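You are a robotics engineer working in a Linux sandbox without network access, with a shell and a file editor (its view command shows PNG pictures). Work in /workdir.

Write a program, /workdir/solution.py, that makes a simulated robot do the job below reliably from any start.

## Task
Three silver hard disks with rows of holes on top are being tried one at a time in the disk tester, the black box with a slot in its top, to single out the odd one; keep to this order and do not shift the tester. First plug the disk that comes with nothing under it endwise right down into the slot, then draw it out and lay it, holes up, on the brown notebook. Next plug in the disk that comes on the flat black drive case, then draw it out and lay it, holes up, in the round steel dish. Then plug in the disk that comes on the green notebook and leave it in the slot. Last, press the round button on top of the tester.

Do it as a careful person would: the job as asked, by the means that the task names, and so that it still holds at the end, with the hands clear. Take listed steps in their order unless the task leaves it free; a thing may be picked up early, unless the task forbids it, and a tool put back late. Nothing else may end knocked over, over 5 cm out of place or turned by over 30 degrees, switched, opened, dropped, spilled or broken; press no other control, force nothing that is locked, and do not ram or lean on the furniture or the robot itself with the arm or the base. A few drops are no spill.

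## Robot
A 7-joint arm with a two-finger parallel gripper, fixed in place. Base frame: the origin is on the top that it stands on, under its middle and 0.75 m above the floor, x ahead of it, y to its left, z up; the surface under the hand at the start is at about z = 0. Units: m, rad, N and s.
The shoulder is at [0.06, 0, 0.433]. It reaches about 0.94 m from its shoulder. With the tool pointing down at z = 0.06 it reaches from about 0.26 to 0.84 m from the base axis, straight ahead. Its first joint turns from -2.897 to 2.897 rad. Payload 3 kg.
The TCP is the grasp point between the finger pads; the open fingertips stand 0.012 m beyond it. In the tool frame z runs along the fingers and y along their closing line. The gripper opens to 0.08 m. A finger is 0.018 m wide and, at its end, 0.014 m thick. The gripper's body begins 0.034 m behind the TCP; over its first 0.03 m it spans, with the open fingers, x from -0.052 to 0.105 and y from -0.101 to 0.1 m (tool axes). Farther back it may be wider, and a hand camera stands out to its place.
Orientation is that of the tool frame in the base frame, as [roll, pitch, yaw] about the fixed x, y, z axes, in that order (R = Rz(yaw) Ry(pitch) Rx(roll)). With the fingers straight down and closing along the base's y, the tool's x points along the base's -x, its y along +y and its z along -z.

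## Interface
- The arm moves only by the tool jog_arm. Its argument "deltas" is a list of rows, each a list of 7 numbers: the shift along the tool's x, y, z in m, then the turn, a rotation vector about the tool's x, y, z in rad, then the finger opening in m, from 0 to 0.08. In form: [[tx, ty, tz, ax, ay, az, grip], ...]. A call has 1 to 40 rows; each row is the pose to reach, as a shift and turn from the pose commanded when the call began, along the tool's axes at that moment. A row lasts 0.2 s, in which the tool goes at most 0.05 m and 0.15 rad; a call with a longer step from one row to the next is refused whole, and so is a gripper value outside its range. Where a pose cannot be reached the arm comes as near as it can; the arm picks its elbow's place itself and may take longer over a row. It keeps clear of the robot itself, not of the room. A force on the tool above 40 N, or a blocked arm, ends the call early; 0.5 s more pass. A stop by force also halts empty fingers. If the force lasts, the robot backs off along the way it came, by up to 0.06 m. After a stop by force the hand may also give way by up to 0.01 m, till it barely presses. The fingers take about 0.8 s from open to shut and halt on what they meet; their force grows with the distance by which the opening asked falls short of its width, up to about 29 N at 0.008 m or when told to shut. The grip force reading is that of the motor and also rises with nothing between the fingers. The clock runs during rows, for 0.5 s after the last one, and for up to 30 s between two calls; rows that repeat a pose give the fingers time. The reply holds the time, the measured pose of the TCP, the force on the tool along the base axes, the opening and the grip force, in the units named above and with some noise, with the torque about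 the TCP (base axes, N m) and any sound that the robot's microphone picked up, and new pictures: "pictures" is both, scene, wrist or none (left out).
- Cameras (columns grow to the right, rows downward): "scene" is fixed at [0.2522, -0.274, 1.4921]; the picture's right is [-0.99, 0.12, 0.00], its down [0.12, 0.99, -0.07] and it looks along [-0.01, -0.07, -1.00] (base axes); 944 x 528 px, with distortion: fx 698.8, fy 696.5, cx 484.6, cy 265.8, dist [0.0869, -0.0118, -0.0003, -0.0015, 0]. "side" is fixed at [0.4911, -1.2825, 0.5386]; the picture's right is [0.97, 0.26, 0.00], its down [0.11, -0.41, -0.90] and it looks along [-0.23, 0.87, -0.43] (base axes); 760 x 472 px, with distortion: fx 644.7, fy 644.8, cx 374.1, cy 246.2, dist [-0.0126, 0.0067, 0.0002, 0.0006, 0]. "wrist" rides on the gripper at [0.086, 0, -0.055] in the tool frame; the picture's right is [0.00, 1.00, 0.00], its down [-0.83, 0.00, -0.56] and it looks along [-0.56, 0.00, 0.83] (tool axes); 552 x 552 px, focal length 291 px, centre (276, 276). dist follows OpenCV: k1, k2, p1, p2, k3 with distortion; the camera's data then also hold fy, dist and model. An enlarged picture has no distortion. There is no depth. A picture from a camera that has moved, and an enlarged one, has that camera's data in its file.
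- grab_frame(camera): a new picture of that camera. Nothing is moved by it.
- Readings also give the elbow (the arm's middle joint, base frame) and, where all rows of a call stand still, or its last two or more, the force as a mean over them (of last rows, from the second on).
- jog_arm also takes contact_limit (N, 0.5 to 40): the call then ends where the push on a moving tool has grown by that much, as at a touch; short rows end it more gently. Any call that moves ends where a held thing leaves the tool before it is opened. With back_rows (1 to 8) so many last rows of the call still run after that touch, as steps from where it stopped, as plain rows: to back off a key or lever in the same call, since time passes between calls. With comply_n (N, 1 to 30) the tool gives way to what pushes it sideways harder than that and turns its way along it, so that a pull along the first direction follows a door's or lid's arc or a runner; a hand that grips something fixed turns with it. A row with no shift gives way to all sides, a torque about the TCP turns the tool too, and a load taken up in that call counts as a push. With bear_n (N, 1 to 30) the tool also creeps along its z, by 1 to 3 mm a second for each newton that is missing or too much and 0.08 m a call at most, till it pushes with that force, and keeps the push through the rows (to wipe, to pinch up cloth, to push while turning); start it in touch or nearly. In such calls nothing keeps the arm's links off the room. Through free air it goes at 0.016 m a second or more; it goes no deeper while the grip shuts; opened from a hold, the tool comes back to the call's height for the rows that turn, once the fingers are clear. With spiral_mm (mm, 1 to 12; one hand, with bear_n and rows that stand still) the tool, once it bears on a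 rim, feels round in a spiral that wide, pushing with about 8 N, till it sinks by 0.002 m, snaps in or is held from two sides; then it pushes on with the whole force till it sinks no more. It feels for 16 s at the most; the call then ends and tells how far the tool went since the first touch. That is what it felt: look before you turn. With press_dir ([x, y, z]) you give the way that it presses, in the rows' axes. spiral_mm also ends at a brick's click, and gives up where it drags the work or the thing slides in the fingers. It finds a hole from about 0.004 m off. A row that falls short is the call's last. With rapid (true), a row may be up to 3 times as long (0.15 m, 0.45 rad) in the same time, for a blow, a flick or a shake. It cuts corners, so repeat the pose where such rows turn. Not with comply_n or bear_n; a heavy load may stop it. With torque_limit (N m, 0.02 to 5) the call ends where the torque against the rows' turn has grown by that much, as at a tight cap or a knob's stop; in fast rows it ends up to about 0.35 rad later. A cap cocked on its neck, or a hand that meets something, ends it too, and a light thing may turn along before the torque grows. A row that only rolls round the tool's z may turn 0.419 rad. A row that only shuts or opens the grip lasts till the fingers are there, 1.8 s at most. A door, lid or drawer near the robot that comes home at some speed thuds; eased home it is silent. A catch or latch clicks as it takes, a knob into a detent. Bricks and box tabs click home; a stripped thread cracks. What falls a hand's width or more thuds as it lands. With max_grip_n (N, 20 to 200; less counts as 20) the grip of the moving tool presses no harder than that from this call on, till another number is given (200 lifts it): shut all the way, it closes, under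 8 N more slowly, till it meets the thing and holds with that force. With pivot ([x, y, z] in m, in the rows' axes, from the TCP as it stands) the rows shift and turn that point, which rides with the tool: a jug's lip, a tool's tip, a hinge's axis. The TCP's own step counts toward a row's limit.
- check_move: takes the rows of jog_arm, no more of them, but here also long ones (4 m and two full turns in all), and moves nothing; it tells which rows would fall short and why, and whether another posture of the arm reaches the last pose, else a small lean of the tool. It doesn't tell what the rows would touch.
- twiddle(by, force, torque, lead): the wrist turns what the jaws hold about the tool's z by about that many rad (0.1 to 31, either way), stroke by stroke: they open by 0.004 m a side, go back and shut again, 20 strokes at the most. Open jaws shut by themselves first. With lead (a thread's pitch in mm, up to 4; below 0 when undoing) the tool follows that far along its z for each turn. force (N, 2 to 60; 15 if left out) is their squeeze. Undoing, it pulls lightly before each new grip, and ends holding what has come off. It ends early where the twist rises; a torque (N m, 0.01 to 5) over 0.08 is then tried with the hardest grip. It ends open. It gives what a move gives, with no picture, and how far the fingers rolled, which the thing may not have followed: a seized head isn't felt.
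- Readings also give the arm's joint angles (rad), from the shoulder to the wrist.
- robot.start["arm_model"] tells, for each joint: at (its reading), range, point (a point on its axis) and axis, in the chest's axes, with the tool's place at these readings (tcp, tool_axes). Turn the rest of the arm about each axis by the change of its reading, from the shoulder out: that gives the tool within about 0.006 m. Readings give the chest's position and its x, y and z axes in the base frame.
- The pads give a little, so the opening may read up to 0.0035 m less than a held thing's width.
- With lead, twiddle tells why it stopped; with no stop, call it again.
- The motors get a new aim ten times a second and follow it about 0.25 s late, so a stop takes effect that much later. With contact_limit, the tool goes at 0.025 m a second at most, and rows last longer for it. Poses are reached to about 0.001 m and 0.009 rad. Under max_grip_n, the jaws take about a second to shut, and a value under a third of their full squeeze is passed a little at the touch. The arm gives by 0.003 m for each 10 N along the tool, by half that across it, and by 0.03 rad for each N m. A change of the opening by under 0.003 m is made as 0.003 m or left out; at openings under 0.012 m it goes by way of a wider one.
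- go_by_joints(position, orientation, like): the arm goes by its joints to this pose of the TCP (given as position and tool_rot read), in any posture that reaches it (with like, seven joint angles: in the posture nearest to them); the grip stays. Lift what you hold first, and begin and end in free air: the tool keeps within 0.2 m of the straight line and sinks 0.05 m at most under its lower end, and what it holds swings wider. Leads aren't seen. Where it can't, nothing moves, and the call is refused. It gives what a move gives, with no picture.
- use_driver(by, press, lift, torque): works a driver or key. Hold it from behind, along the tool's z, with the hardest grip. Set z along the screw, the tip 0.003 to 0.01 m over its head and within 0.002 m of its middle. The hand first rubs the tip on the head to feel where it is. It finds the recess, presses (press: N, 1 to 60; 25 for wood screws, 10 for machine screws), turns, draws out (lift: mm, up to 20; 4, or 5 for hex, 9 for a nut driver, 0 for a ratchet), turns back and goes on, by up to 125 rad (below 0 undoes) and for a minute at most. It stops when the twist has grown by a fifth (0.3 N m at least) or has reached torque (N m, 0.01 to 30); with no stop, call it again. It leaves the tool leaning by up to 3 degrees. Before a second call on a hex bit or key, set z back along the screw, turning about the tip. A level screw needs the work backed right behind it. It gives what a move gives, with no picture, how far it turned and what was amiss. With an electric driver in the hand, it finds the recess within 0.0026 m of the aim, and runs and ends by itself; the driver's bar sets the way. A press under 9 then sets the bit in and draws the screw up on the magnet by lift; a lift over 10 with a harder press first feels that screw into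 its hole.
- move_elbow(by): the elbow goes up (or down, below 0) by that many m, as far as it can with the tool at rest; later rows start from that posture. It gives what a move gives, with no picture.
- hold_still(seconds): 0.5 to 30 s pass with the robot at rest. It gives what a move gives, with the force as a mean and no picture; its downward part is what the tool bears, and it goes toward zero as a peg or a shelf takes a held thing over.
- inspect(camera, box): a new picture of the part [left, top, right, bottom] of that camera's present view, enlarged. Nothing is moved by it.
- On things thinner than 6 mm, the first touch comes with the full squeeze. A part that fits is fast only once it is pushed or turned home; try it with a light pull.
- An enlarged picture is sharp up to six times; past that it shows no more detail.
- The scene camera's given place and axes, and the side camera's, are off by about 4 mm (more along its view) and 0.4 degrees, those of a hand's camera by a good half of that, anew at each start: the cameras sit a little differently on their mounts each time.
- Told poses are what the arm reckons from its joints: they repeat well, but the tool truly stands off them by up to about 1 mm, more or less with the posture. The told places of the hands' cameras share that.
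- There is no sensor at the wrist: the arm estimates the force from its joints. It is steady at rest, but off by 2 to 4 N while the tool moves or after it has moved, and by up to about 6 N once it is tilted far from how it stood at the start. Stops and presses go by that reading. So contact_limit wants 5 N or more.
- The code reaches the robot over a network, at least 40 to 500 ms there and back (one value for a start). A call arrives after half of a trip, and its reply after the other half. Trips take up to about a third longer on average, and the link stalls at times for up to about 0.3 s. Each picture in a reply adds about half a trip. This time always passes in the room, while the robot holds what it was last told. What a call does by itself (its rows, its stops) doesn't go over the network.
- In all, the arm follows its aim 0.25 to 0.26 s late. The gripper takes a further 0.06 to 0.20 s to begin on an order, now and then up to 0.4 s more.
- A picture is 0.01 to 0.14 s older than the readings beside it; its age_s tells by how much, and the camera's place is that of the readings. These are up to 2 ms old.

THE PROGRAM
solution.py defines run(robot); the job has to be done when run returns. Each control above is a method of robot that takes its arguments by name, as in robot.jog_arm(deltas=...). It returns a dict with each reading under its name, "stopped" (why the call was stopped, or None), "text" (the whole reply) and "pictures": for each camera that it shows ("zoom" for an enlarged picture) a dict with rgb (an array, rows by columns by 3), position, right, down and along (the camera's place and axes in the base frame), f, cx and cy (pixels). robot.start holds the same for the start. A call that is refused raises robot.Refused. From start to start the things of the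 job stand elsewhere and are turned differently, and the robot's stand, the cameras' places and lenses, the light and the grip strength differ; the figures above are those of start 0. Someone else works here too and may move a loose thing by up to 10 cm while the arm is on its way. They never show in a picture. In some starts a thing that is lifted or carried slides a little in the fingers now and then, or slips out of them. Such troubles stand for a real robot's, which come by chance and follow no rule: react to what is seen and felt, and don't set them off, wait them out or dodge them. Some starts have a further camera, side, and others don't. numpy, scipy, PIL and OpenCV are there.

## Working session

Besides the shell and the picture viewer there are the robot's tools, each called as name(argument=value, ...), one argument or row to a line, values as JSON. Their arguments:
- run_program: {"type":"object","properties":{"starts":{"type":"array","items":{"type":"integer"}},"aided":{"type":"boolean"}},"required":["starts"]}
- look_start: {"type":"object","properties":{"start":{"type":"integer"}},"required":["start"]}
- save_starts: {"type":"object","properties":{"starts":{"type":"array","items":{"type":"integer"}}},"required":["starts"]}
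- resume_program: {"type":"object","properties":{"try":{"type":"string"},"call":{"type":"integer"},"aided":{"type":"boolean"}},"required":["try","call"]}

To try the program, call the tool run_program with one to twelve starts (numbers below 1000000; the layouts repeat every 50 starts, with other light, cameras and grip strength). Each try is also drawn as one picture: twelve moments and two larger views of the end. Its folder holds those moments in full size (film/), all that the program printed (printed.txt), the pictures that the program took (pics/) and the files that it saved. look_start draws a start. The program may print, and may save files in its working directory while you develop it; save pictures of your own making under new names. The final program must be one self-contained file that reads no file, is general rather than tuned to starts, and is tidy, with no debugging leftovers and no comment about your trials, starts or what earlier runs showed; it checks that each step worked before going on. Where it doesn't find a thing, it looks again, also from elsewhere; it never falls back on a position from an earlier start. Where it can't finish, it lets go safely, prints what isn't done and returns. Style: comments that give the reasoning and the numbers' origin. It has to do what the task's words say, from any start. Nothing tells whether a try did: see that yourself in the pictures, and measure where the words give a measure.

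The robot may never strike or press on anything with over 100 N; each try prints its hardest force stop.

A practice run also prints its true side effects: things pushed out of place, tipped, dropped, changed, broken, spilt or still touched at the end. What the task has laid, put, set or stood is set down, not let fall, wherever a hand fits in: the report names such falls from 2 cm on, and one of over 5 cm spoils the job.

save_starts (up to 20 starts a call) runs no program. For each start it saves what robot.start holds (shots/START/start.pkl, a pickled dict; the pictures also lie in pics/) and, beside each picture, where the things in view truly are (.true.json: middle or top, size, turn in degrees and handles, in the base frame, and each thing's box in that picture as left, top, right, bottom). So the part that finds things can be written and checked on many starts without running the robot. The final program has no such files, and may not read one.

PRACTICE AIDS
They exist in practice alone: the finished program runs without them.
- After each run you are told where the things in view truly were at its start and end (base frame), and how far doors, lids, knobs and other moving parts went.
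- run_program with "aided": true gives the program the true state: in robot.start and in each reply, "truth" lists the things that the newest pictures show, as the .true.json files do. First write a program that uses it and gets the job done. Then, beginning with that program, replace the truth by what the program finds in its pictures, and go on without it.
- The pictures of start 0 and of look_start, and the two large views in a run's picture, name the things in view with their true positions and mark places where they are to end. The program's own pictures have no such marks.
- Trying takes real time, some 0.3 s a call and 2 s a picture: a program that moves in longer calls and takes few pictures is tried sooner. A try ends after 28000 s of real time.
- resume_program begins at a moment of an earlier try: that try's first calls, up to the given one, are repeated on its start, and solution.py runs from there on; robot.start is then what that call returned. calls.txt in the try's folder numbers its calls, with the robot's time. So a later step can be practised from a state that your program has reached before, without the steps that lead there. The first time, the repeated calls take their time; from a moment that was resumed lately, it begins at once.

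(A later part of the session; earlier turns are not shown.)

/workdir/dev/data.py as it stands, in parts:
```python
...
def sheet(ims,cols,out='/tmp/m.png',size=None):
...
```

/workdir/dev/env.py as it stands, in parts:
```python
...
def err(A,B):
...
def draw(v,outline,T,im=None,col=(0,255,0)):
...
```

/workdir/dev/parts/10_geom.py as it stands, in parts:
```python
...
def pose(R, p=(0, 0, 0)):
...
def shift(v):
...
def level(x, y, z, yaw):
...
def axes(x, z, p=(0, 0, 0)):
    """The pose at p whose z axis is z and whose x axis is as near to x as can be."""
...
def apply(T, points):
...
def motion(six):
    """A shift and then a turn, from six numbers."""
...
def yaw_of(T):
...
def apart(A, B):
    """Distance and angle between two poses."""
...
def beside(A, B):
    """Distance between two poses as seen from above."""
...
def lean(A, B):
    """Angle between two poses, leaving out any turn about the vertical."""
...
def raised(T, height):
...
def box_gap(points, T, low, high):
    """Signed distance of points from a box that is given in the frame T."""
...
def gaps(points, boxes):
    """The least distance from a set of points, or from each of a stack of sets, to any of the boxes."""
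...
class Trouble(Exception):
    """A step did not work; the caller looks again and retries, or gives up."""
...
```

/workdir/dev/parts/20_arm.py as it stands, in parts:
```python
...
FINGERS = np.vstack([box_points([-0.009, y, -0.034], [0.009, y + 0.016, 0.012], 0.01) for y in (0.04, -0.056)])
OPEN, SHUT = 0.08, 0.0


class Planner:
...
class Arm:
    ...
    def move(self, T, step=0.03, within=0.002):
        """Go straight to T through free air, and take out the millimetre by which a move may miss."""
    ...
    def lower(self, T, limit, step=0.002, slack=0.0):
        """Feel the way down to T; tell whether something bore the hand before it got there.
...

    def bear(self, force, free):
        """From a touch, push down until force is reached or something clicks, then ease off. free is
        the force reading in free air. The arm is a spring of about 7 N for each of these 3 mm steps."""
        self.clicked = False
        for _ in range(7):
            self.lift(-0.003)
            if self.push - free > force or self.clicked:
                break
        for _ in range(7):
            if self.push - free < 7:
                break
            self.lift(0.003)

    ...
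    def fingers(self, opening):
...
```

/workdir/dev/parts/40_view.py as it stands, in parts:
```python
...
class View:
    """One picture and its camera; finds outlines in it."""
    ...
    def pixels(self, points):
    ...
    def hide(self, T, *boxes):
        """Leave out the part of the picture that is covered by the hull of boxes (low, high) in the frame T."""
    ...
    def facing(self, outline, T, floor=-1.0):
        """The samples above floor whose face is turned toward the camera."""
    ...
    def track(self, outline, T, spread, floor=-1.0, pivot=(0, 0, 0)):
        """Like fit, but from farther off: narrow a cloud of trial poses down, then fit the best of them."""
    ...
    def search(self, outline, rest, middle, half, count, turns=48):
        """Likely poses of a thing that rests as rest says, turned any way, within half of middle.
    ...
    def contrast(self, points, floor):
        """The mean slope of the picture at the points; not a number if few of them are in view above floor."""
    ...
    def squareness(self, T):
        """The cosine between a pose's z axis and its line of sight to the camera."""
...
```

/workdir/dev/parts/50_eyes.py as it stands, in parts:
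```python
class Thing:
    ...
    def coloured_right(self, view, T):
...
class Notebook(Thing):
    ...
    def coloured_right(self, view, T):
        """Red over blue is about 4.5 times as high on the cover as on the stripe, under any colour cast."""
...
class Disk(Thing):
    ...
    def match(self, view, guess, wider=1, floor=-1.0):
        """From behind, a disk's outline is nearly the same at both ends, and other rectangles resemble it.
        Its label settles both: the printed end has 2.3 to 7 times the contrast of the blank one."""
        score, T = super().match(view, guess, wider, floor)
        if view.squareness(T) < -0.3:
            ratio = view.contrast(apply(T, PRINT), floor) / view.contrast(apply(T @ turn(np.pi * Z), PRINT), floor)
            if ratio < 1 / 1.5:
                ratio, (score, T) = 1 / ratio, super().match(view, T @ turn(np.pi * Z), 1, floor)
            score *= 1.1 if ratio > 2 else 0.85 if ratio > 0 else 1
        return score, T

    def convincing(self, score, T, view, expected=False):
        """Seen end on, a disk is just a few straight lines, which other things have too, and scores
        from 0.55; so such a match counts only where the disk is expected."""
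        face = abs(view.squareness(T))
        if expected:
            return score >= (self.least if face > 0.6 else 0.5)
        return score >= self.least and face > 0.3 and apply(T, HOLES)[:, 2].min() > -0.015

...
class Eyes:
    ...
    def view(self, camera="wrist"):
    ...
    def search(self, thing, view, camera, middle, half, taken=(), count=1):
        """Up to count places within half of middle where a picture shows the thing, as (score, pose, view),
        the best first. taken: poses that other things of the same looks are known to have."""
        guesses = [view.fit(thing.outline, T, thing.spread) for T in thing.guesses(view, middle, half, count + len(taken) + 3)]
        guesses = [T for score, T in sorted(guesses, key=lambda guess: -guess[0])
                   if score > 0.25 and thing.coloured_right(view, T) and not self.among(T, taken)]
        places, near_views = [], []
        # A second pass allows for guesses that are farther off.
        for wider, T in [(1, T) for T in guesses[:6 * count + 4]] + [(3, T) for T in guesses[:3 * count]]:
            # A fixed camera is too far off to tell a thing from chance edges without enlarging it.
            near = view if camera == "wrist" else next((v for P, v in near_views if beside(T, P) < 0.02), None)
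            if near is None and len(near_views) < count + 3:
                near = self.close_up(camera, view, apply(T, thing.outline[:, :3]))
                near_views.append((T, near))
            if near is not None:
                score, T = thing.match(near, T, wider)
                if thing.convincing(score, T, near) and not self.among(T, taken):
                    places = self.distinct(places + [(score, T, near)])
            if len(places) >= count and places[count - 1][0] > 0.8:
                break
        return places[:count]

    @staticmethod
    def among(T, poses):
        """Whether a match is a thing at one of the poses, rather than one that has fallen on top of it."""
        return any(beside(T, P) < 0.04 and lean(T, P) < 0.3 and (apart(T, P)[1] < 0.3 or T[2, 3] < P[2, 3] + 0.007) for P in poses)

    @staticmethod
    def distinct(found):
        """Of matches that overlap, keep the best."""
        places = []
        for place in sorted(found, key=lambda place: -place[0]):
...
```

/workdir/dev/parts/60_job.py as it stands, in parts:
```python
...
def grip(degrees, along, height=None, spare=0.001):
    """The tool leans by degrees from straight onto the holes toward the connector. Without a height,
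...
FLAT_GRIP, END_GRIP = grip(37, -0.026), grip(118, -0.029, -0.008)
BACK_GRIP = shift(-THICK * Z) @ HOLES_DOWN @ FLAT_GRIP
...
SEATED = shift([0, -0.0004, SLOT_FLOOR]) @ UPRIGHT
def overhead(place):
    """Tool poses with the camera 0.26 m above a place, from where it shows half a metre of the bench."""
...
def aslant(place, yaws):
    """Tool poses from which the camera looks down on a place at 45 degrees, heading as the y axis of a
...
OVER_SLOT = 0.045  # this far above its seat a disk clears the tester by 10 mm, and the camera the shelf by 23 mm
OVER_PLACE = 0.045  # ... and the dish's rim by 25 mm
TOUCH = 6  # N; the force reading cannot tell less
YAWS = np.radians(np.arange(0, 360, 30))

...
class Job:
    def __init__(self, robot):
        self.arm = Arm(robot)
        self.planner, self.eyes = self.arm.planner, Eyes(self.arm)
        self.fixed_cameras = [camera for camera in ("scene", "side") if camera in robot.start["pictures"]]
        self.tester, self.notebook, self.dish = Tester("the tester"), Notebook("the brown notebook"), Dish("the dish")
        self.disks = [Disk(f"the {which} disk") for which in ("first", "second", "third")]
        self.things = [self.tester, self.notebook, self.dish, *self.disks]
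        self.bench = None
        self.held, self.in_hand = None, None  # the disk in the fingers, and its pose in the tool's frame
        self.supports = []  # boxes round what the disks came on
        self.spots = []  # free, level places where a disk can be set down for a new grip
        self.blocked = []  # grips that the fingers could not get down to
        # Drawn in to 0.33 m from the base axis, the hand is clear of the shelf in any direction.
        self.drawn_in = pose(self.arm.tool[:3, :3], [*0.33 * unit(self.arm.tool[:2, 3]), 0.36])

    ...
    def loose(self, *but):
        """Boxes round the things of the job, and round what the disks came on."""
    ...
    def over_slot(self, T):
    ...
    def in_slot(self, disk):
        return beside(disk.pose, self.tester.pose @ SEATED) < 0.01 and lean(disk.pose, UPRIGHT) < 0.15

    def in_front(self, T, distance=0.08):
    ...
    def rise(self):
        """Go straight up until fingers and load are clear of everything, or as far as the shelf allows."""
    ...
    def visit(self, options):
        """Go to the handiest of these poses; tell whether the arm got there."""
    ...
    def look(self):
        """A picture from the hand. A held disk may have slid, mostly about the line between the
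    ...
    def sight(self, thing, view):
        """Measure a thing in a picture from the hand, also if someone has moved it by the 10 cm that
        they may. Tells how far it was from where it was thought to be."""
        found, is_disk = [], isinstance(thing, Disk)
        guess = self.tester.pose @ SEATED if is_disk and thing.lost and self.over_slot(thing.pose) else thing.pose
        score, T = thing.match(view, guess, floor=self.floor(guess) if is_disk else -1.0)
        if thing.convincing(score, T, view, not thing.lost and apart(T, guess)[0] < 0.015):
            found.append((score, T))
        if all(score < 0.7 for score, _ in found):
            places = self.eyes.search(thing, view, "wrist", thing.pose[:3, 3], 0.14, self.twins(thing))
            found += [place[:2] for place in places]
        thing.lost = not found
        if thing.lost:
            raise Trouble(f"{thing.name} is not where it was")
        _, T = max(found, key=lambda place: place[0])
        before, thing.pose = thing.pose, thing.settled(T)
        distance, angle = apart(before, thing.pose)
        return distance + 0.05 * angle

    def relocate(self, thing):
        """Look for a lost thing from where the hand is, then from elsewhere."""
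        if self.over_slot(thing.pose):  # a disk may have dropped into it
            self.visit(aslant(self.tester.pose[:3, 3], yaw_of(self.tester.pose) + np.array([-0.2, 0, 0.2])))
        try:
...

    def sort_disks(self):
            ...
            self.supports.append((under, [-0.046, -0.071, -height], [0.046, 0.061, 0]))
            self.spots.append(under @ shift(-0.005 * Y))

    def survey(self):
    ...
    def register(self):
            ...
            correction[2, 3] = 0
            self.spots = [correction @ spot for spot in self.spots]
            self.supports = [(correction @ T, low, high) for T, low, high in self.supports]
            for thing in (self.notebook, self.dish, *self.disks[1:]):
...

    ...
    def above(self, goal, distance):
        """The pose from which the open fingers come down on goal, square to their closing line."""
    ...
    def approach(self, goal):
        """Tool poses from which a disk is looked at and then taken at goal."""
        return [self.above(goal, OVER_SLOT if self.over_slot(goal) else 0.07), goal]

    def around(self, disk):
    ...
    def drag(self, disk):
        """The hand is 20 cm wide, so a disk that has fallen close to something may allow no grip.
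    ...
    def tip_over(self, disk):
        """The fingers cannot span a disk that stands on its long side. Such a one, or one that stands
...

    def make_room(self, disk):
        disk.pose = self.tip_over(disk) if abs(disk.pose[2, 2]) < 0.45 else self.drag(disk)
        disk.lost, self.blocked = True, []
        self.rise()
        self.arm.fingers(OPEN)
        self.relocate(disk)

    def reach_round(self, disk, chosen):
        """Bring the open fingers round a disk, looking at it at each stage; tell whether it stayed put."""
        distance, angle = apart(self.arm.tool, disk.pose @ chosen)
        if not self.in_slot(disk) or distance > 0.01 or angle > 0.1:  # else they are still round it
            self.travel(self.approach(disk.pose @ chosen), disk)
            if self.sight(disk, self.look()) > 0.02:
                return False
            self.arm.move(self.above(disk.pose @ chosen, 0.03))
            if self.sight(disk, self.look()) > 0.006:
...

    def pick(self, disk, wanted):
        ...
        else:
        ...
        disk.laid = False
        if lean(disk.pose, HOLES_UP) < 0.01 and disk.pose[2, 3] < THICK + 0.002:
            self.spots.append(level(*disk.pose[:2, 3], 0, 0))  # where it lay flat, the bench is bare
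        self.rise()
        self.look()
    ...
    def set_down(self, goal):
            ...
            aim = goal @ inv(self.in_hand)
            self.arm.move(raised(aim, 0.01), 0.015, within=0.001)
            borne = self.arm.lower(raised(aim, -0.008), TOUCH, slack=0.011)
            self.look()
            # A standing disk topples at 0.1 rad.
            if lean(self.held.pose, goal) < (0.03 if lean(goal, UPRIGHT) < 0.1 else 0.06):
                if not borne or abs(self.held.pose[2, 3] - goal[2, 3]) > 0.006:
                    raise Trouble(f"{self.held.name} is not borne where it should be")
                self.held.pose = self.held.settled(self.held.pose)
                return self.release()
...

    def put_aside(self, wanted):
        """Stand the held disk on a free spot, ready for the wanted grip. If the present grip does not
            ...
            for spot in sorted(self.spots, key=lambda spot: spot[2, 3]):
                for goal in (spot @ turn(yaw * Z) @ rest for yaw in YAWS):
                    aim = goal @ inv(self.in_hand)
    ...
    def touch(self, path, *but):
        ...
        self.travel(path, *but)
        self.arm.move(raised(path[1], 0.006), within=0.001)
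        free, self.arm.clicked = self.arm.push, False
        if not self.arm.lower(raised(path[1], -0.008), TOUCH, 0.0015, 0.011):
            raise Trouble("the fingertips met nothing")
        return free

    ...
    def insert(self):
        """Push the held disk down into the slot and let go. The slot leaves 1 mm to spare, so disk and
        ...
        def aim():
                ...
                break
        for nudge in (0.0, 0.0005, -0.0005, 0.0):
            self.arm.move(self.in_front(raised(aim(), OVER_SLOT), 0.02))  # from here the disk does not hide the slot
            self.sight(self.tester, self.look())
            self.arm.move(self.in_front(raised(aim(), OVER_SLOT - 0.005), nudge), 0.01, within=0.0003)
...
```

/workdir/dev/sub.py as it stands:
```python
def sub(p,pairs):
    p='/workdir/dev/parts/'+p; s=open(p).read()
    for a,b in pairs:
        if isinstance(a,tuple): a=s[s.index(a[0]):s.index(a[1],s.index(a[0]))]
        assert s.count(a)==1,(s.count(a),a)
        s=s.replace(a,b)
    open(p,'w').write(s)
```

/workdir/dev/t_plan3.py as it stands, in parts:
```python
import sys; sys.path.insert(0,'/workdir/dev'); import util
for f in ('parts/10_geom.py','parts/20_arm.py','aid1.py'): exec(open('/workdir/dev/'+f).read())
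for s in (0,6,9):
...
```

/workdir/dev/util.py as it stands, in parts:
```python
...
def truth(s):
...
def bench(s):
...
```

```bash
cd /workdir; grep -a -h -A12 " insert" runs/022_start*/log.txt runs/030_start1[1-3]/log.txt | grep -a "sight the tester" | sed -E 's/ +/ /g; s/.*pic [0-9]+//' | paste - - | cut -c1-170 | head -24
```

```text
 0.86 moved 5.9 at [ 3.3 -4.5 0.3] err [-0.2 0.5 -1.7]	 0.89 moved 1.6 at [ 3.8 -4.2 1.5] err [ 0.3 0.3 -0.5]
 0.85 moved 1.4 at [ 3.7 -4.5 0.2] err [ 0. 0.2 -1.8]	 0.90 moved 1.2 at [ 3.5 -4.6 1.3] err [-0.1 0.3 -0.7]
 0.85 moved 0.5 at [ 3.5 -4.6 0.8] err [-0.1 0.3 -1.2]	 0.91 moved 1.5 at [ 3.7 -4.3 2.2] err [0.2 0.4 0.2]
 0.86 moved 12.4 at [ -5.9 -10.6 0.3] err [-0.4 -1.4 -1.7]	 0.88 moved 0.6 at [ -5.3 -10.9 0.3] err [-0.2 -2. -1.7]
 0.86 moved 0.7 at [ -5.6 -11.1 0. ] err [-0.6 -2. -2. ]	 0.90 moved 1.0 at [ -5.6 -10.7 0.8] err [-0.3 -1.8 -1.2]
 0.87 moved 15.6 at [-11.9 -10.1 0. ] err [-0.8 -1.1 -2. ]	 0.87 moved 0.8 at [-11.5 -9.9 0.6] err [-0.5 -1.2 -1.4]
 0.88 moved 0.9 at [-11.9 -10.3 0. ] err [-1. -1.1 -2. ]	 0.88 moved 0.6 at [-11.6 -10. 0.2] err [-0.6 -1.2 -1.8]
 0.86 moved 0.8 at [-12.2 -10. 0. ] err [-1. -0.7 -2. ]	 0.89 moved 0.7 at [-11.7 -10.1 0.1] err [-0.7 -1.2 -1.9]
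 0.86 moved 7.3 at [7.3 0. 0. ] err [ 0.4 0.6 -2. ]	 0.86 moved 0.2 at [ 7.3 -0.2 0. ] err [ 0.5 0.4 -2. ]
 0.86 moved 0.4 at [7.4 0.2 0. ] err [ 0.5 0.8 -2. ]	 0.86 moved 0.2 at [ 7.4 -0. 0. ] err [ 0.6 0.5 -2. ]
 0.83 moved 0.4 at [ 7.3 -0.3 0. ] err [ 0.5 0.3 -2. ]	 0.87 moved 0.5 at [7.3 0.1 0. ] err [ 0.4 0.7 -2. ]
 0.86 moved 3.3 at [ 0.9 -2.9 0. ] err [-0.2 -0.7 -2. ]	 0.87 moved 0.5 at [ 0.8 -2.8 0.3] err [-0.4 -0.6 -1.7]
 0.84 moved 0.7 at [ 1.1 -3.3 0.1] err [-0. -1.1 -1.9]	 0.86 moved 0.9 at [ 1.1 -2.9 0.7] err [-0.1 -0.7 -1.3]
 0.86 moved 0.8 at [ 1.2 -3.2 0. ] err [-0. -1. -2.]	 0.87 moved 0.4 at [ 1.2 -2.8 0.2] err [ 0. -0.6 -1.8]
 0.84 moved 6.0 at [-2.5 -5. 0. ] err [-0.9 0.1 -2. ]	 0.90 moved 1.0 at [-2. -4.5 0.6] err [-0.3 0.1 -1.4]
 0.84 moved 0.7 at [-2.1 -4.8 0. ] err [-0.5 -0.1 -2. ]	 0.87 moved 0.8 at [-1.8 -4.5 0.5] err [-0.1 -0.1 -1.5]
 0.84 moved 0.9 at [-2.3 -4.3 0. ] err [-0.3 0.4 -2. ]	 0.90 moved 1.2 at [-1.8 -4.6 0.8] err [-0.2 -0.2 -1.2]
 0.85 moved 0.2 at [ 0.1 -0.1 0. ] err [-0.4 0. -2. ]	 0.89 moved 1.2 at [-0.1 0.1 1. ] err [-0.5 0.3 -1. ]
 0.84 moved 1.2 at [ 0. -0.6 0. ] err [-0.8 -0.3 -2. ]	 0.84 moved 1.4 at [-0.9 0.5 0.4] err [ 0.4 -0.1 -1.6]
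 0.85 moved 0.9 at [-1.2 0.9 0.1] err [ 0.1 0.4 -1.9]	 0.83 moved 0.8 at [-0.1 -0.4 0. ] err [ 0.5 -0.4 -2. ]
 0.86 moved 1.1 at [ 0.4 -0.2 0.9] err [ 0.9 -0.2 -1.1]	
```

```bash
cd /workdir; for d in runs/02[0-2]_start*; do [ -f $d/log.txt ] && grep -a -E "sight.*moved ([3-9][0-9]|[0-9]{3})\." $d/log.txt | sed -E 's/ +/ /g' | cut -c1-110 | sed "s|^|${d#runs/} |"; done | head -20; cat > /tmp/lay.py <<'E'
import sys; sys.path.insert(0,'/workdir/dev'); import util, numpy as np, collections
D=collections.defaultdict(list)
for s in range(30):
    try: o,ex,ey=util.bench(s)
    except Exception as e: print(s,'no bay'); continue
    D['BASE'].append([(-o)@ex,(-o)@ey,0])
    for t in util.truth(s):
        p=np.array(t.get('centre',t.get('top')))-o; q=[p@ex,p@ey,p[2]]
        if -0.45<q[0]<0.45 and q[2]<0.2:
            n=t['name']
            if n=='spare disk': n+=f' {q[2]:.3f}'
            D[n].append(q)
for n,v in D.items():
    v=np.array(v)*1000; print(f'{n:28s}',len(v),'x',v[:,0].min().round(),v[:,0].max().round(),'y',v[:,1].min().round(),v[:,1].max().round())
E
python3 /tmp/lay.py
```

```text
021_start1 [ 50 45] sight the first disk pic 32 0.17 max 0.95 n2 moved 55.7 at [-144.4 -461.3 9. ] err [-0.1 -0.1 -0.6] t
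021_start1 [ 63 64] sight the first disk pic 35 0.19 max 0.88 n2 moved 71.8 at [-140.5 -447.4 10.2] err [-0.4 0.9 0.6] ti
021_start1 [167 203] sight the first disk pic 59 0.40 max 0.90 n2 moved 181.4 at [-160.8 -514.8 10.6] err [0.9 0.4 1. ] t
021_start1 [300 388] sight the second disk pic 91 0.30 max 0.93 n2 moved 70.4 at [ -95.6 -476.9 50.1] err [-0.8 0.2 -0.5]
021_start1 [346 450] sight the third disk pic 103 0.19 max 0.84 n2 moved 188.5 at [ 166.9 -519.1 16.9] err [ 0.2 -0.2 0.3
021_start3 [143 196] sight the second disk pic 42 0.40 max 0.98 n2 moved 55.0 at [ 52.8 -497.1 27.1] err [ 0.2 0.7 -0.1] 
021_start3 [156 213] sight the second disk pic 46 0.35 max 0.98 n2 moved 61.9 at [ 50.7 -512.9 27. ] err [ 0.2 0.3 -0.2] 
021_start3 [170 233] sight the second disk pic 50 0.25 max 0.98 n2 moved 107.0 at [ 10.6 -524.4 27. ] err [ 0.6 0.7 -0.2]
021_start4 [140 178] sight the second disk pic 41 0.42 max 0.93 n2 moved 43.7 at [ 41. -490.6 28.6] err [-0.2 -1. 0.6] ti
021_start4 [165 214] sight the second disk pic 47 0.65 max 0.70 n10 moved 218.2 at [-221.7 -429.5 67.6] err [-42.4 -71.2 
021_start4 [171 225] sight the second disk pic 48 0.44 max 0.76 n11 moved 109.6 at [-219.8 -405.3 48.4] err [-27.1 -61.5 
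021_start4 [174 230] sight the second disk pic 49 0.45 max 0.63 n11 moved 130.3 at [-196. -392.5 41.6] err [ 1.2 -60.9 31
021_start4 [177 236] sight the second disk pic 50 0.42 max 0.53 n11 moved 116.0 at [-200.2 -384.4 51.7] err [ 1.7 -60.8 4
021_start4 [183 245] sight the second disk pic 51 0.53 max 0.55 n11 moved 122.0 at [-180.2 -382.9 47.2] err [ 19.1 -65.4 
021_start4 [186 251] sight the second disk pic 52 0.51 max 0.53 n10 moved 91.7 at [-239.2 -417.2 54.2] err [-45.8 -50.3 4
021_start4 [188 254] sight the second disk pic 53 0.43 max 0.77 n11 moved 121.2 at [-219.8 -382.1 38.3] err [-10.5 -45.2 
021_start4 [191 260] sight the second disk pic 54 0.39 max 0.56 n11 moved 133.8 at [-189.5 -378.8 49.7] err [ 15.2 -55.7 
021_start4 [196 268] sight the second disk pic 55 0.47 max 0.54 n11 moved 44.2 at [-158.2 -401.2 54.8] err [ 21.9 -94.1 4
021_start4 [199 272] sight the second disk pic 56 0.48 max 0.62 n11 moved 98.7 at [-221.5 -430.3 39.3] err [-42.9 -71.1 2
021_start4 [201 276] sight the second disk pic 57 0.32 max 0.76 n11 moved 111.6 at [-223.3 -398.2 35.9] err [-24.7 -53.9 
BASE                         30 x -450.0 -400.0 y -530.0 -480.0
black power adapter          17 x -200.0 -199.0 y -13.0 -13.0
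brown notebook               30 x -253.0 -132.0 y -400.0 -247.0
brown notebook cover         17 x -245.0 -132.0 y -340.0 -260.0
disk tester                  14 x -0.0 0.0 y -10.0 -10.0
disk tester bay              30 x 0.0 0.0 y 0.0 0.0
external drive               17 x 50.0 50.0 y -480.0 -480.0
laptop battery               19 x 149.0 150.0 y -310.0 -309.0
spare disk 0.012             30 x 219.0 221.0 y -485.0 -485.0
spare disk 0.021             30 x 49.0 51.0 y -486.0 -485.0
spare disk 0.005             30 x -100.0 -99.0 y -486.0 -485.0
steel parts dish             30 x 109.0 267.0 y -182.0 40.0
test button                  30 x 35.0 35.0 y -33.0 -32.0
green notebook               13 x 230.0 231.0 y -501.0 -500.0
green notebook cover         14 x 230.0 231.0 y -501.0 -500.0
disk tester cord             13 x -126.0 -124.0 y 21.0 21.0
power strip                  13 x -201.0 -199.0 y -18.0 -18.0
black micro plug             3 x -286.0 -286.0 y -26.0 -25.0
black usb plug               3 x -312.0 -312.0 y -120.0 -119.0
power strip switch           4 x -200.0 -199.0 y 73.0 74.0
small white plug             6 x -269.0 -269.0 y -96.0 -95.0
black usb cable              1 x -372.0 -372.0 y -69.0 -69.0
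speaker                      1 x -422.0 -422.0 y 122.0 122.0
```

```bash
cd /workdir; grep -a -n -A14 -m1 "pic 53" runs/030_start13/log.txt | sed -E 's/ +/ /g' | cut -c1-260; cat dev/env.py; sed -n 1,200p dev/mock.py
```

```text
124:[170 266] search the first disk wrist pic 53 [0.62, 0.62, 0.58, 0.58, 0.48, 0.45, 0.46, 0.45, 0.49, 0.45, 0.44, 0.62, 0.62, 0.58] -> []
125-[170 266] TROUBLE in sight : the first disk is not where it was pic 53 scores []
126-[170 266] find the first disk
127-[170 266] visit failed
128-[171 271] travel [ 2.1 -87.4 180.8] q [ 0.9 0.5 -0. 2.1 0.2 0.4 -0.9] gap 68 
129-[172 271] search the first disk wrist pic 54 [0.58, 0.59, 0.6, 0.62, 0.54, 0.62, 0.61, 0.5, 0.45, 0.61, 0.61, 0.57, 0.6, 0.56] -> []
130-[172 271] visit failed
131-[172 271] visit failed
132-[173 278] travel [-44. -74.7 181.1] q [ 0.9 0.5 -0. 2.2 0.1 0.3 -0.2] gap 37 
133-[174 278] search the first disk wrist pic 55 [0.64, 0.64, 0.65, 0.65, 0.59, 0.62, 0.6, 0.56, 0.56, 0.56, 0.66, 0.66, 0.62] -> []
134-[179 278] search the first disk scene pic 60 [0.55, 0.46, 0.45, 0.48, 0.45, 0.45, 0.46, 0.42, 0.54, 0.41, 0.49] -> []
135-[181 291] travel [-482.6 -202.6 362.4] q [ 1.8 -0.6 0.1 2.8 0. 0.9 1. ] gap 90 
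136-[186 291] search the first disk scene pic 65 [0.56, 0.48, 0.46, 0.44, 0.52, 0.47, 0.51, 0.56, 0.5, 0.54] -> []
137-[191 291] search the first disk side pic 70 [0.48, 0.51, 0.56, 0.45, 0.5, 0.4, 0.45, 0.41, 0.43, 0.55] -> []
138-[192 291] search the first disk wrist pic 71 [0.46, 0.44, 0.44, 0.44, 0.43, 0.42, 0.4, 0.39, 0.42, 0.38, 0.37, 0.51, 0.46, 0.45] -> []
import sys,glob,time; sys.path.insert(0,'/workdir/dev'); from data import *; import util
for _f in sorted(glob.glob('/workdir/dev/parts/[0-8]*.py')): exec(compile(open(_f).read(),_f,'exec'))
np.set_printoptions(precision=2,suppress=True,linewidth=170)
def err(A,B):
    E=inv(A)@B; return np.concatenate([E[:3,3]*1000,np.degrees(rotvec(E))])
def draw(v,outline,T,im=None,col=(0,255,0)):
    im=v.rgb.copy() if im is None else im
    for u in v.pixels(apply(T,v.facing(outline,T)[:,:3])): cv2.circle(im,(int(round(u[0])),int(round(u[1]))),1,col,-1)
    return im
"""Kinematic stand-in for the robot with ideal perception: tests the job's logic and planning."""
import sys,os,glob; sys.path.insert(0,'/workdir/dev'); import util
os.makedirs('/tmp/mock',exist_ok=True); os.chdir('/tmp/mock')
for _f in sorted(glob.glob('/workdir/dev/parts/[0-8]*.py')): exec(compile(open(_f).read(),_f,'exec'))
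CAM=axes(Y,[-0.56,0,0.83],[0.086,0,-0.055]); CORN=box_points([-.036,-.051,-.01],[.036,.051,0],1)
class World:
    class Refused(Exception): pass
    def __init__(s,n,seed=0,move=None,drop=None):
        s.rng=np.random.default_rng(seed); s.start=util.start(n); s.k=Planner(s.start); s.q=np.array(s.start['joint angles']); s.o=0.08; s.t=0; s.held=None; s.F=0; s.drop=drop; s.nheld=0
        s.T=pose(Rotation.from_euler('xyz',s.start['tool_rot']).as_matrix(),s.start['position'])
        o,ex,ey=util.bench(n); s.B=axes(ex,Z,o); tr=util.truth(n); g=lambda nm:[t for t in tr if t['name']==nm]
        s.disks=[s.B@shift([x,-0.48,z]) for x,z in ((-.1,.01),(.05,.026),(.22,.017))]; s.tester=s.B.copy()
        s.nb=level(*g('brown notebook')[0]['centre'][:2],0,np.radians(g('brown notebook')[0]['yaw'])) if g('brown notebook') else s.B@level(-.19,-.33,0,1)
        s.dish=level(*g('steel parts dish')[0]['centre'][:2],0,0) if g('steel parts dish') else s.B@level(.2,0,0,0)
        s.sup=[D.copy() for D in s.disks]; s.mingap=1; s.move=move; s.events=[]
    def ground(s,p):
        P=shift(p)
        if beside(P,s.tester)<0.012: return 0.02
        if beside(P,s.dish)<0.03: return 0.022
        if beside(P,s.nb)<0.04: return 0.008
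        for D in s.sup:
            if beside(P,D)<0.04: return D[2,3]-.01
        return 0
    def reply(s,stopped=None,text=''):
        s.t+=1.5
        return {'t':s.t,'position':s.T[:3,3].copy(),'tool_rot':Rotation.from_matrix(s.T[:3,:3]).as_euler('xyz'),'joint angles':s.q,'force':[0,0,s.F],'opening':s.o,'stopped':stopped,'text':text}
    def goto(s,T,like):
        Q,ok=s.k.inverse(T,like)
        if not ok[0]: return False
        s.q=Q[0]; s.T=T; gs=[s.k.clearance(s.q,[b])[0] for b in STAND+[(s.B,*b) for b in FURNITURE]]; s.mingap=min(s.mingap,*gs)
        if min(gs)<0.006: _log('TIGHT',np.argmin(gs),round(min(gs)*1000),apply(inv(s.B),T[:3,3])*1000,s.q)
        if s.held is not None: s.disks[s.held]=T@s.H
        return True
    def dropped(s):
        if s.held is None or s.drop is None: return False
        s.nheld+=1
        if s.nheld!=s.drop: return False
        while True:
            c=s.disks[s.held][:3,3]+s.rng.normal(0,0.04,3); P=shift(c); b=apply(inv(s.B),c)
            if all(beside(P,D)>.13 for i,D in enumerate(s.disks) if i!=s.held) and beside(P,s.tester)>.11 and beside(P,s.dish)>.13 and b[1]>-.6: break
            s.disks[s.held][:2,3]+=s.rng.normal(0,0.01,2)
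        up=s.rng.random()<.5; s.disks[s.held]=level(*c[:2],s.ground(c),s.rng.uniform(0,6.28))@(HOLES_UP if up else HOLES_DOWN); s.events.append(f'drop{s.held} {b[:2].round(2)} up={up}'); s.held=None; s.o=0; return True
    def jog_arm(s,deltas,contact_limit=None,**k):
        T0=s.T; g=deltas[-1][6]; text=''
        for row in deltas:
            T=T0@motion(np.array(row[:6])); dz=T[2,3]-s.T[2,3]; under=-1
            if s.held is not None: D=T@s.H; under=s.ground(D[:3,3])-apply(D,CORN)[:,2].min()
            elif s.o<0.01:
                tip=apply(T,[-0.009,0,0.012])
                if np.linalg.norm((tip-apply(s.tester,BUTTON))[:2])<.008: under=0.056-tip[2]
                tip=apply(T,[[-0.009,0,0.012],[0.009,0,0.012]]); tip=tip[tip[:,2].argmin()]
                for i,D in enumerate(s.disks):
                    if beside(shift(tip),D)<0.02 and abs(D[2,2])>.9:
                        under=apply(D,CORN)[:,2].max()-tip[2]
                        if k.get('bear_n'):
                            D[:2,3]+=(T[:3,3]-s.T[:3,3])[:2]; under=-1
                            if row is deltas[-1]: s.events.append('drag')
            if under>0 and dz<-1e-5:
                s.goto(raised(T,under),s.q)
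                if contact_limit: s.F=4; return s.reply('as much as was asked')
                s.F+=8; return s.reply(text='heard: click' if s.held is None and s.F>12 else '')
            if s.F>7 and 0<dz<.004: s.F-=8; return s.reply()
            if abs(dz)>1e-5: s.F=0
            if not s.goto(T,s.q): return s.reply('fell short')
        if g>0.07: s.held=None; s.o=0.08
        elif s.o>0.079:
            s.o=0
            for i,D in enumerate(s.disks):
                if box_gap(s.T[:3,3],D,*DISK_BOX)<0.012: s.held=i; s.H=inv(s.T)@D; s.o=0.0715
        return s.reply()
    def go_by_joints(s,position,orientation,like):
        q0=s.q
        if not s.goto(pose(Rotation.from_euler('xyz',orientation).as_matrix(),position),like): raise s.Refused('unreachable')
        if s.move and s.held is None or s.move in('nb','dish','tester'):
            P={'nb':s.nb,'dish':s.dish,'tester':s.tester,'d0':s.disks[0],'d1':s.disks[1],'d2':s.disks[2]}[s.move]
            if beside(s.T,P)<0.15 and s.T[2,3]<.25:
                for _ in range(200):
                    a=s.rng.uniform(0,6.28); N=shift(s.rng.uniform(.05,.1)*np.array([np.cos(a),np.sin(a),0]))@P@turn(s.rng.normal(0,.2)*Z); b=apply(inv(s.B),N[:3,3])
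                    if all(beside(N,O)>.14 for O in [s.nb,s.dish,s.tester,*s.disks] if O is not P) and -.58<b[1]<.04 and b[0]<.27 and np.hypot(*N[:2,3])>.27:
                        if s.move[0]=='d' and s.move!='dish': N[2,3]=0.01+s.ground(N[:3,3])
                        P[:]=N; s.events.append(f'move {s.move} {b[:2].round(2)}'); break
                s.move=None
        return s.reply('the held thing left the tool' if s.dropped() else None)
class Fake:
    def __init__(v,w,cam): v.w=w; v.cam=cam; v.camera=v.told=w.T@CAM if cam=='wrist' else axes(X,-Z,[.3,-.2,1.3])
    def poses(v,o):
        Ps=v.w.disks if o is DISK else [v.w.tester if o is TESTER else v.w.nb if o is NOTEBOOK else v.w.dish]
        return [P.copy() for P in Ps if v.cam!='wrist' or (lambda c:max(abs(c[:2]))<.85*c[2])(apply(inv(v.camera),P[:3,3]))]
    def track(v,o,T,*a):
        for P in v.poses(o):
            if apart(P,T)[0]<.015 and (o is DISH or apart(P,T)[1]<.3): return 0.9,P
        return 0.2,T
    fit=track
    def squareness(v,T): return View.squareness(v,T)
    def contrast(v,p,f): return np.nan
    def ahead(v): return View.ahead(v)
    def hide(v,*a): pass
    def colour(v,p): return np.array([0,50.*(beside(shift(p.mean(0)),v.w.sup[2])<.02),0])
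Eyes.view=lambda e,camera='wrist':Fake(W,camera)
Eyes.search=lambda e,t,v,cam,mid,half,taken=(),count=1:[(0.9,P,v) for P in v.poses(t.outline) if t.convincing(.9,P,v) and np.abs(P[:2,3]-mid[:2]).max()<half and all(beside(P,O)>.04 for O in taken)][:count]
exec(open('/workdir/dev/hook.py').read())
import io,contextlib
def one(n,**k):
    global W
    W=World(n,**k); t0=time.time(); out=io.StringIO(); _log('=====',n,k); _S['n']=0
    with contextlib.redirect_stdout(out): run(W)
    print(n,k,W.events,f'calls {_S["n"]} gap {W.mingap*1000:.0f} {time.time()-t0:.0f}s',out.getvalue().replace('\n',' ').replace('Trouble: ','')[:330],flush=True)
if __name__=='__main__':
    mode=sys.argv[1]; _L=open(f'/tmp/mock/{mode}{sys.argv[2]}.txt','w')
    for n in range(int(sys.argv[2]),int(sys.argv[3])):
        r=np.random.default_rng(n)
        one(n%30,**({} if mode=='plain' else dict(seed=n,drop=int(r.integers(1,50))) if mode=='drop' else dict(seed=n,move=str(r.choice(['nb','dish','d0','d1','d2','tester'])))))
```

```bash
cd /workdir; grep -a -n -B6 -A6 -m1 " tip_over" runs/030_start13/log.txt | sed -E 's/ +/ /g' | cut -c1-240; cat > /tmp/t1.py <<'E'
exec(open('/workdir/dev/env.py').read()); from pics import pic
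import re
def mount(run):
    m=re.search(r'mount \d \[([^]]*)\] \[([^]]*)\]',open(f'/workdir/runs/{run}/log.txt').read())
    return motion(np.array([float(x)/1000 for x in m[1].split()]+[np.radians(float(x)) for x in m[2].split(',')]))
d=Disk('d'); ims=[]
for run,ns in (('030_start13',(53,54,55)),('030_start11',(77,)),('030_start12',(33,))):
    o,ex,ey=util.bench(int(run.split('start')[1])); B=axes(ex,Z,o)
    for n in ns:
        v=View(pic(run,n),mount(run)); G=B@SEATED
        for fl in (TESTER_TOP+.001,):
            s,T=v.track(DISK,G,np.array(d.spread),fl); s2,T2=v.track(DISK,G,np.array([.002,.002,.004,.08,.02,.02]),fl)
            print(run,n,round(s,2),err(G,T),round(s2,2),err(G,T2),'sq',round(v.squareness(T),2), v.contrast(apply(T,PRINT),fl))
        im=draw(v,v.facing(DISK,T,fl),T); c=v.pixels(T[:3,3]).astype(int); ims.append(cv2.resize(im[max(c[1]-70,0):c[1]+90,max(c[0]-80,0):c[0]+80],(400,400)))
sheet(ims,3)
E
python3 /tmp/t1.py
```

```text
150-[215 363] search the first disk wrist pic 86 [0.47, 0.47, 0.44, 0.41, 0.41, 0.41, 0.38, 0.41, 0.49, 0.38, 0.48, 0.45, 0.44] -> []
151-[217 373] travel [ 50.6 -578.1 144.1] q [-0.5 0.8 0. 2. 1. 1.6 0.3] gap 97 
152-[218 373] search the first disk wrist pic 87 [0.73, 0.72, 0.71, 0.7, 0.69, 0.68, 0.62, 0.7, 0.69, 0.59, 0.67, 0.73, 0.73, 0.71] -> [(0.77, [446.0, 515.0, 86.0], 'err [ 3.3 -11.5 4.9] tilt 96.8/85 <<<')]
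153-[218 373] plug the first disk
154-[218 373] pick the first disk
155-[218 373] grip []
156:[218 373] tip_over the first disk
157-[223 394] travel [-60.7 -28.6 189.3] q [ 1. 0.5 0. 2.1 -2.1 0.4 -0.7] gap 12 
158-[224 397] lower False left -0.9 F 1.1
159-[225 402] lower False left -0.5 F -1.3
160-[228 406] search the first disk wrist pic 88 [0.22, 0.44, 0.41, 0.38, 0.42, 0.34, 0.34, 0.36, 0.3, 0.3, 0.35, 0.42, 0.38, 0.43] -> []
161-[228 406] TROUBLE in sight : the first disk is not where it was pic 88 scores []
162-[228 406] find the first disk
030_start13 53 0.71 [ 1.05 -5.99 -3.88  5.84  0.36  2.1 ] 0.71 [ 1.02 -5.62 -3.8   5.26  0.35  2.  ] sq -0.7 0.041974172
030_start13 54 0.72 [ 0.66 -6.12 -3.17  6.27  0.15  2.01] 0.71 [ 0.69 -5.89 -3.09  6.02  0.24  1.96] sq -0.71 0.044686724
030_start13 55 0.67 [ 0.13 -5.22 -3.74  4.63 -0.75  2.39] 0.65 [ 1.33 -4.6  -2.02  5.55  0.08  1.53] sq -0.62 0.0414704
030_start11 77 0.4 [ -7.81   0.44   2.6  -10.09   1.19  -0.27] 0.4 [-1.05 -0.59  1.31 -8.66  0.29  0.33] sq -0.87 0.04532655
030_start12 33 0.41 [-6.72 -2.71  1.09 -8.89  6.11 -2.58] 0.4 [-0.97 -3.35 -0.87 -9.99  0.1   0.24] sq -0.83 0.024058837
```

View /tmp/m.png

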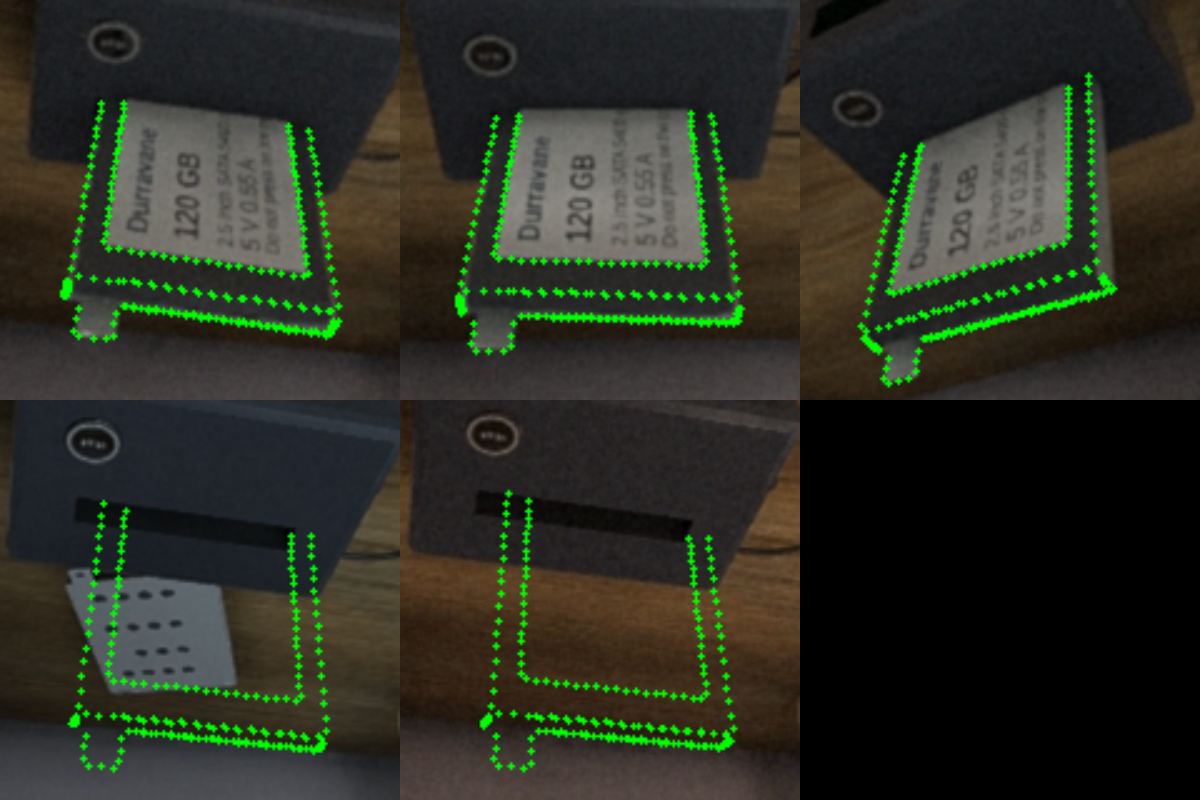

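```bash
cd /workdir/dev; cp -r parts /tmp/parts_0930; cat > /tmp/e1.py <<'E'
from sub import sub
sub('50_eyes.py',[
('''        if view.squareness(T) < -0.3:
''','''        if view.squareness(T) < -0.3 and floor < 0:
'''),
('''            score *= 1.1 if ratio > 2 else 0.85 if ratio > 0 else 1
''','''            score *= 1 if ratio > 2 else 0.85
'''),
('''            return score >= (self.least if face > 0.6 else 0.5)
''','''            return score >= 0.6 if face > 0.45 else score >= 0.5 and not self.lost
'''),
(('''        guesses = [view.fit(thing.outline''','''        places, near_views'''),
'''        def twin(T):
            """Whether a match is one of those. From near by, one that has fallen on top can be told from them."""
            def on_top(P):
                return lean(T, P) > 0.3 or (apart(T, P)[1] > 0.3 and T[2, 3] > P[2, 3] + 0.007)
            return any(beside(T, P) < 0.04 and not (camera == "wrist" and thing.lost and on_top(P)) for P in taken)

        for P in taken if camera == "wrist" else ():
            score, T = view.track(thing.outline, P, thing.spread)
            if score > 0.7:
                view.hide(T, thing.box)
        guesses = [view.fit(thing.outline, T, thing.spread) for T in thing.guesses(view, middle, half, count + len(taken) + 3)]
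        guesses = [T for score, T in sorted(guesses, key=lambda guess: -guess[0])
                   if score > 0.25 and thing.coloured_right(view, T) and not twin(T)]
'''),
('''and not self.among(T, taken):
                    places''','''and not twin(T):
                    places'''),
(('''    @staticmethod
    def among''','''    @staticmethod
    def distinct'''),''),
])
sub('60_job.py',[
('''        self.supports = []  # boxes round what the disks came on
        self.spots = []  # free, level places where a disk can be set down for a new grip
''','''        self.supports = []  # boxes round what the disks came on, and round whatever was felt on the bench
'''),
('''        return beside(disk.pose, self.tester.pose @ SEATED) < 0.01 and lean(disk.pose, UPRIGHT) < 0.15
''','''        """Whether a disk's connector end is inside the tester's body, which it can only be in the slot."""
        end = apply(disk.pose, [0, HALF_LENGTH, -THICK / 2])
        return box_gap(end, self.tester.pose, *TESTER_BOX) < -0.007 and lean(disk.pose, UPRIGHT) < 0.4
'''),
('''not thing.lost and apart(T, guess)[0] < 0.015):''','''(seated or not thing.lost) and apart(T, guess)[0] < 0.015):'''),
('''        guess = self.tester.pose @ SEATED if is_disk and thing.lost and self.over_slot(thing.pose) else thing.pose
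''','''        seated = is_disk and thing.lost and self.over_slot(thing.pose)  # it may have dropped into the slot
        guess = self.tester.pose @ SEATED if seated else thing.pose
'''),
('''        if self.over_slot(thing.pose):  # a disk may have dropped into it
''','''        if self.over_slot(thing.pose):
'''),
('''            self.spots.append(under @ shift(-0.005 * Y))
''',''),
('''            self.spots = [correction @ spot for spot in self.spots]
''',''),
('''        if lean(disk.pose, HOLES_UP) < 0.01 and disk.pose[2, 3] < THICK + 0.002:
            self.spots.append(level(*disk.pose[:2, 3], 0, 0))  # where it lay flat, the bench is bare
''',''),
('''        return [self.above(goal, OVER_SLOT if self.over_slot(goal) else 0.07), goal]
''','''        headroom = (self.tester.pose @ SEATED @ END_GRIP)[2, 3] + OVER_SLOT - goal[2, 3]
        return [self.above(goal, np.clip(headroom, 0.03, 0.07) if self.over_slot(goal) else 0.07), goal]
'''),
(('''    def make_room(self, disk):''','''    def reach_round'''),
'''    def make_room(self, disk):
        """Shift a disk that allows no grip, once a close look at its face has borne out where it is."""
        place, standing = disk.pose[:3, 3], abs(disk.pose[2, 2]) < 0.45
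        facing = np.arctan2(disk.pose[0, 2], -disk.pose[1, 2]) + np.radians([0, -25, 25, 180, 155, 205])
        if self.visit(aslant(place, facing) if standing else overhead(place)) and self.sight(disk, self.look()) > 0.01:
            return
        try:
            disk.pose = self.tip_over(disk) if standing else self.drag(disk)
        finally:
            disk.lost, self.blocked = True, []
        self.rise()
        self.arm.fingers(OPEN)
        self.relocate(disk)

'''),
('''            self.arm.move(raised(aim, 0.01), 0.015, within=0.001)
            borne = self.arm.lower(raised(aim, -0.008), TOUCH, slack=0.011)
''','''            borne = self.arm.feel_down(aim, 0.01, 0.002)
'''),
('''                if not borne or abs(self.held.pose[2, 3] - goal[2, 3]) > 0.006:
                    raise''','''                if not borne or abs(self.held.pose[2, 3] - goal[2, 3]) > 0.006:
                    self.supports.append((level(*goal[:2, 3], 0, 0), [-0.03, -0.03, 0], [0.03, 0.03, 0.001]))
                    raise'''),
(('''    def put_aside(self, wanted):''','''                for goal in (spot @'''),
'''    def spots(self):
        """Three places on the bare bench that have most room round them. All lie 20 cm or more from
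        its front edge, so that a disk that slips there stays on the bench."""
        grid = apply(self.bench, [[x, y, 0] for x in np.arange(-0.15, 0.2, 0.02) for y in np.arange(-0.42, -0.12, 0.02)])
        room, spots = gaps(grid[:, None] + 0.005 * Z, self.room() + self.loose()), []
        for _ in range(3):
            spots.append(level(*grid[room.argmax(), :2], 0, yaw_of(self.bench)))
            room[np.linalg.norm(grid - spots[-1][:3, 3], axis=1) < 0.09] = -1
        return spots

    def put_aside(self, wanted):
        """Stand the held disk on a free spot, ready for the wanted grip. If the present grip does not
        allow that, lay it there, ready for a grip that does."""
        boxes, options = self.room() + self.loose(), []
        for rest, following in ((UPRIGHT, wanted), (HOLES_UP, FLAT_GRIP), (HOLES_DOWN, BACK_GRIP)):
            for spot in self.spots():
'''),
('''        self.arm.move(raised(path[1], 0.006), within=0.001)
        free, self.arm.clicked = self.arm.push, False
        if not self.arm.lower(raised(path[1], -0.008), TOUCH, 0.0015, 0.011):
            raise Trouble("the fingertips met nothing")
''','''        free, self.arm.clicked = self.arm.push, False
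        if not self.arm.feel_down(path[1], 0.006, 0.0015) or self.arm.tool[2, 3] > path[1][2, 3] + 0.008:
            raise Trouble("the fingertips did not meet what was seen")
'''),
('''        for nudge in (0.0, 0.0005, -0.0005, 0.0):
            self.arm.move(self.in_front(raised(aim(), OVER_SLOT), 0.02))  # from here the disk does not hide the slot
''','''        # The disk must not hide the slot, so that is looked at from in front: at first from where a disk
        # that slips would fall toward the open bench, and after a miss from nearer by.
        for back, nudge in ((0.045, 0.0), (0.02, 0.0), (0.02, 0.0005), (0.02, -0.0005)):
            self.arm.move(self.in_front(raised(aim(), OVER_SLOT), back))
'''),
])
sub('20_arm.py',[
('''    def bear(self''','''    def feel_down(self, T, margin, step):
        """Feel the way down to a thing that is expected at T, give or take margin: first to just above
        it, where the aim is made exact, then by short steps. Tell whether something bore the hand."""
        if self.lower(raised(T, margin), TOUCH + 3, 0.005):
            return True
        self.move(raised(T, margin), within=0.001)
        return self.lower(raised(T, -0.008), TOUCH, step, 0.011)

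    def bear(self'''),
('''OPEN, SHUT = 0.08, 0.0
''','''OPEN, SHUT = 0.08, 0.0
TOUCH = 6  # N; the force reading cannot tell less
'''),
])
sub('60_job.py',[('''TOUCH = 6  # N; the force reading cannot tell less
''','')])
E
python3 /tmp/e1.py 2>&1 || PYTHONPATH=. python3 /tmp/e1.py; grep -n "def set_down" -A22 parts/60_job.py
```

```text
Traceback (most recent call last):
  File "/tmp/e1.py", line 1, in <module>
    from sub import sub
ModuleNotFoundError: No module named 'sub'
459:    def set_down(self, goal):
460-        """From above goal, lower the held disk until it is borne there, and let go once it sits straight."""
461-        for _ in range(4):
462-            self.look()
463-            aim = goal @ inv(self.in_hand)
464-            borne = self.arm.feel_down(aim, 0.01, 0.002)
465-            self.look()
466-            # A standing disk topples at 0.1 rad.
467-            if lean(self.held.pose, goal) < (0.03 if lean(goal, UPRIGHT) < 0.1 else 0.06):
468-                if not borne or abs(self.held.pose[2, 3] - goal[2, 3]) > 0.006:
469-                    self.supports.append((level(*goal[:2, 3], 0, 0), [-0.03, -0.03, 0], [0.03, 0.03, 0.001]))
470-                    raise Trouble(f"{self.held.name} is not borne where it should be")
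471-                self.held.pose = self.held.settled(self.held.pose)
472-                return self.release()
473-            self.arm.lift(0.015)
474-        raise Trouble(f"{self.held.name} keeps turning in the fingers")
475-
476-    def spots(self):
477-        """Three places on the bare bench that have most room round them. All lie 20 cm or more from
478-        its front edge, so that a disk that slips there stays on the bench."""
479-        grid = apply(self.bench, [[x, y, 0] for x in np.arange(-0.15, 0.2, 0.02) for y in np.arange(-0.42, -0.12, 0.02)])
480-        room, spots = gaps(grid[:, None] + 0.005 * Z, self.room() + self.loose()), []
481-        for _ in range(3):
```

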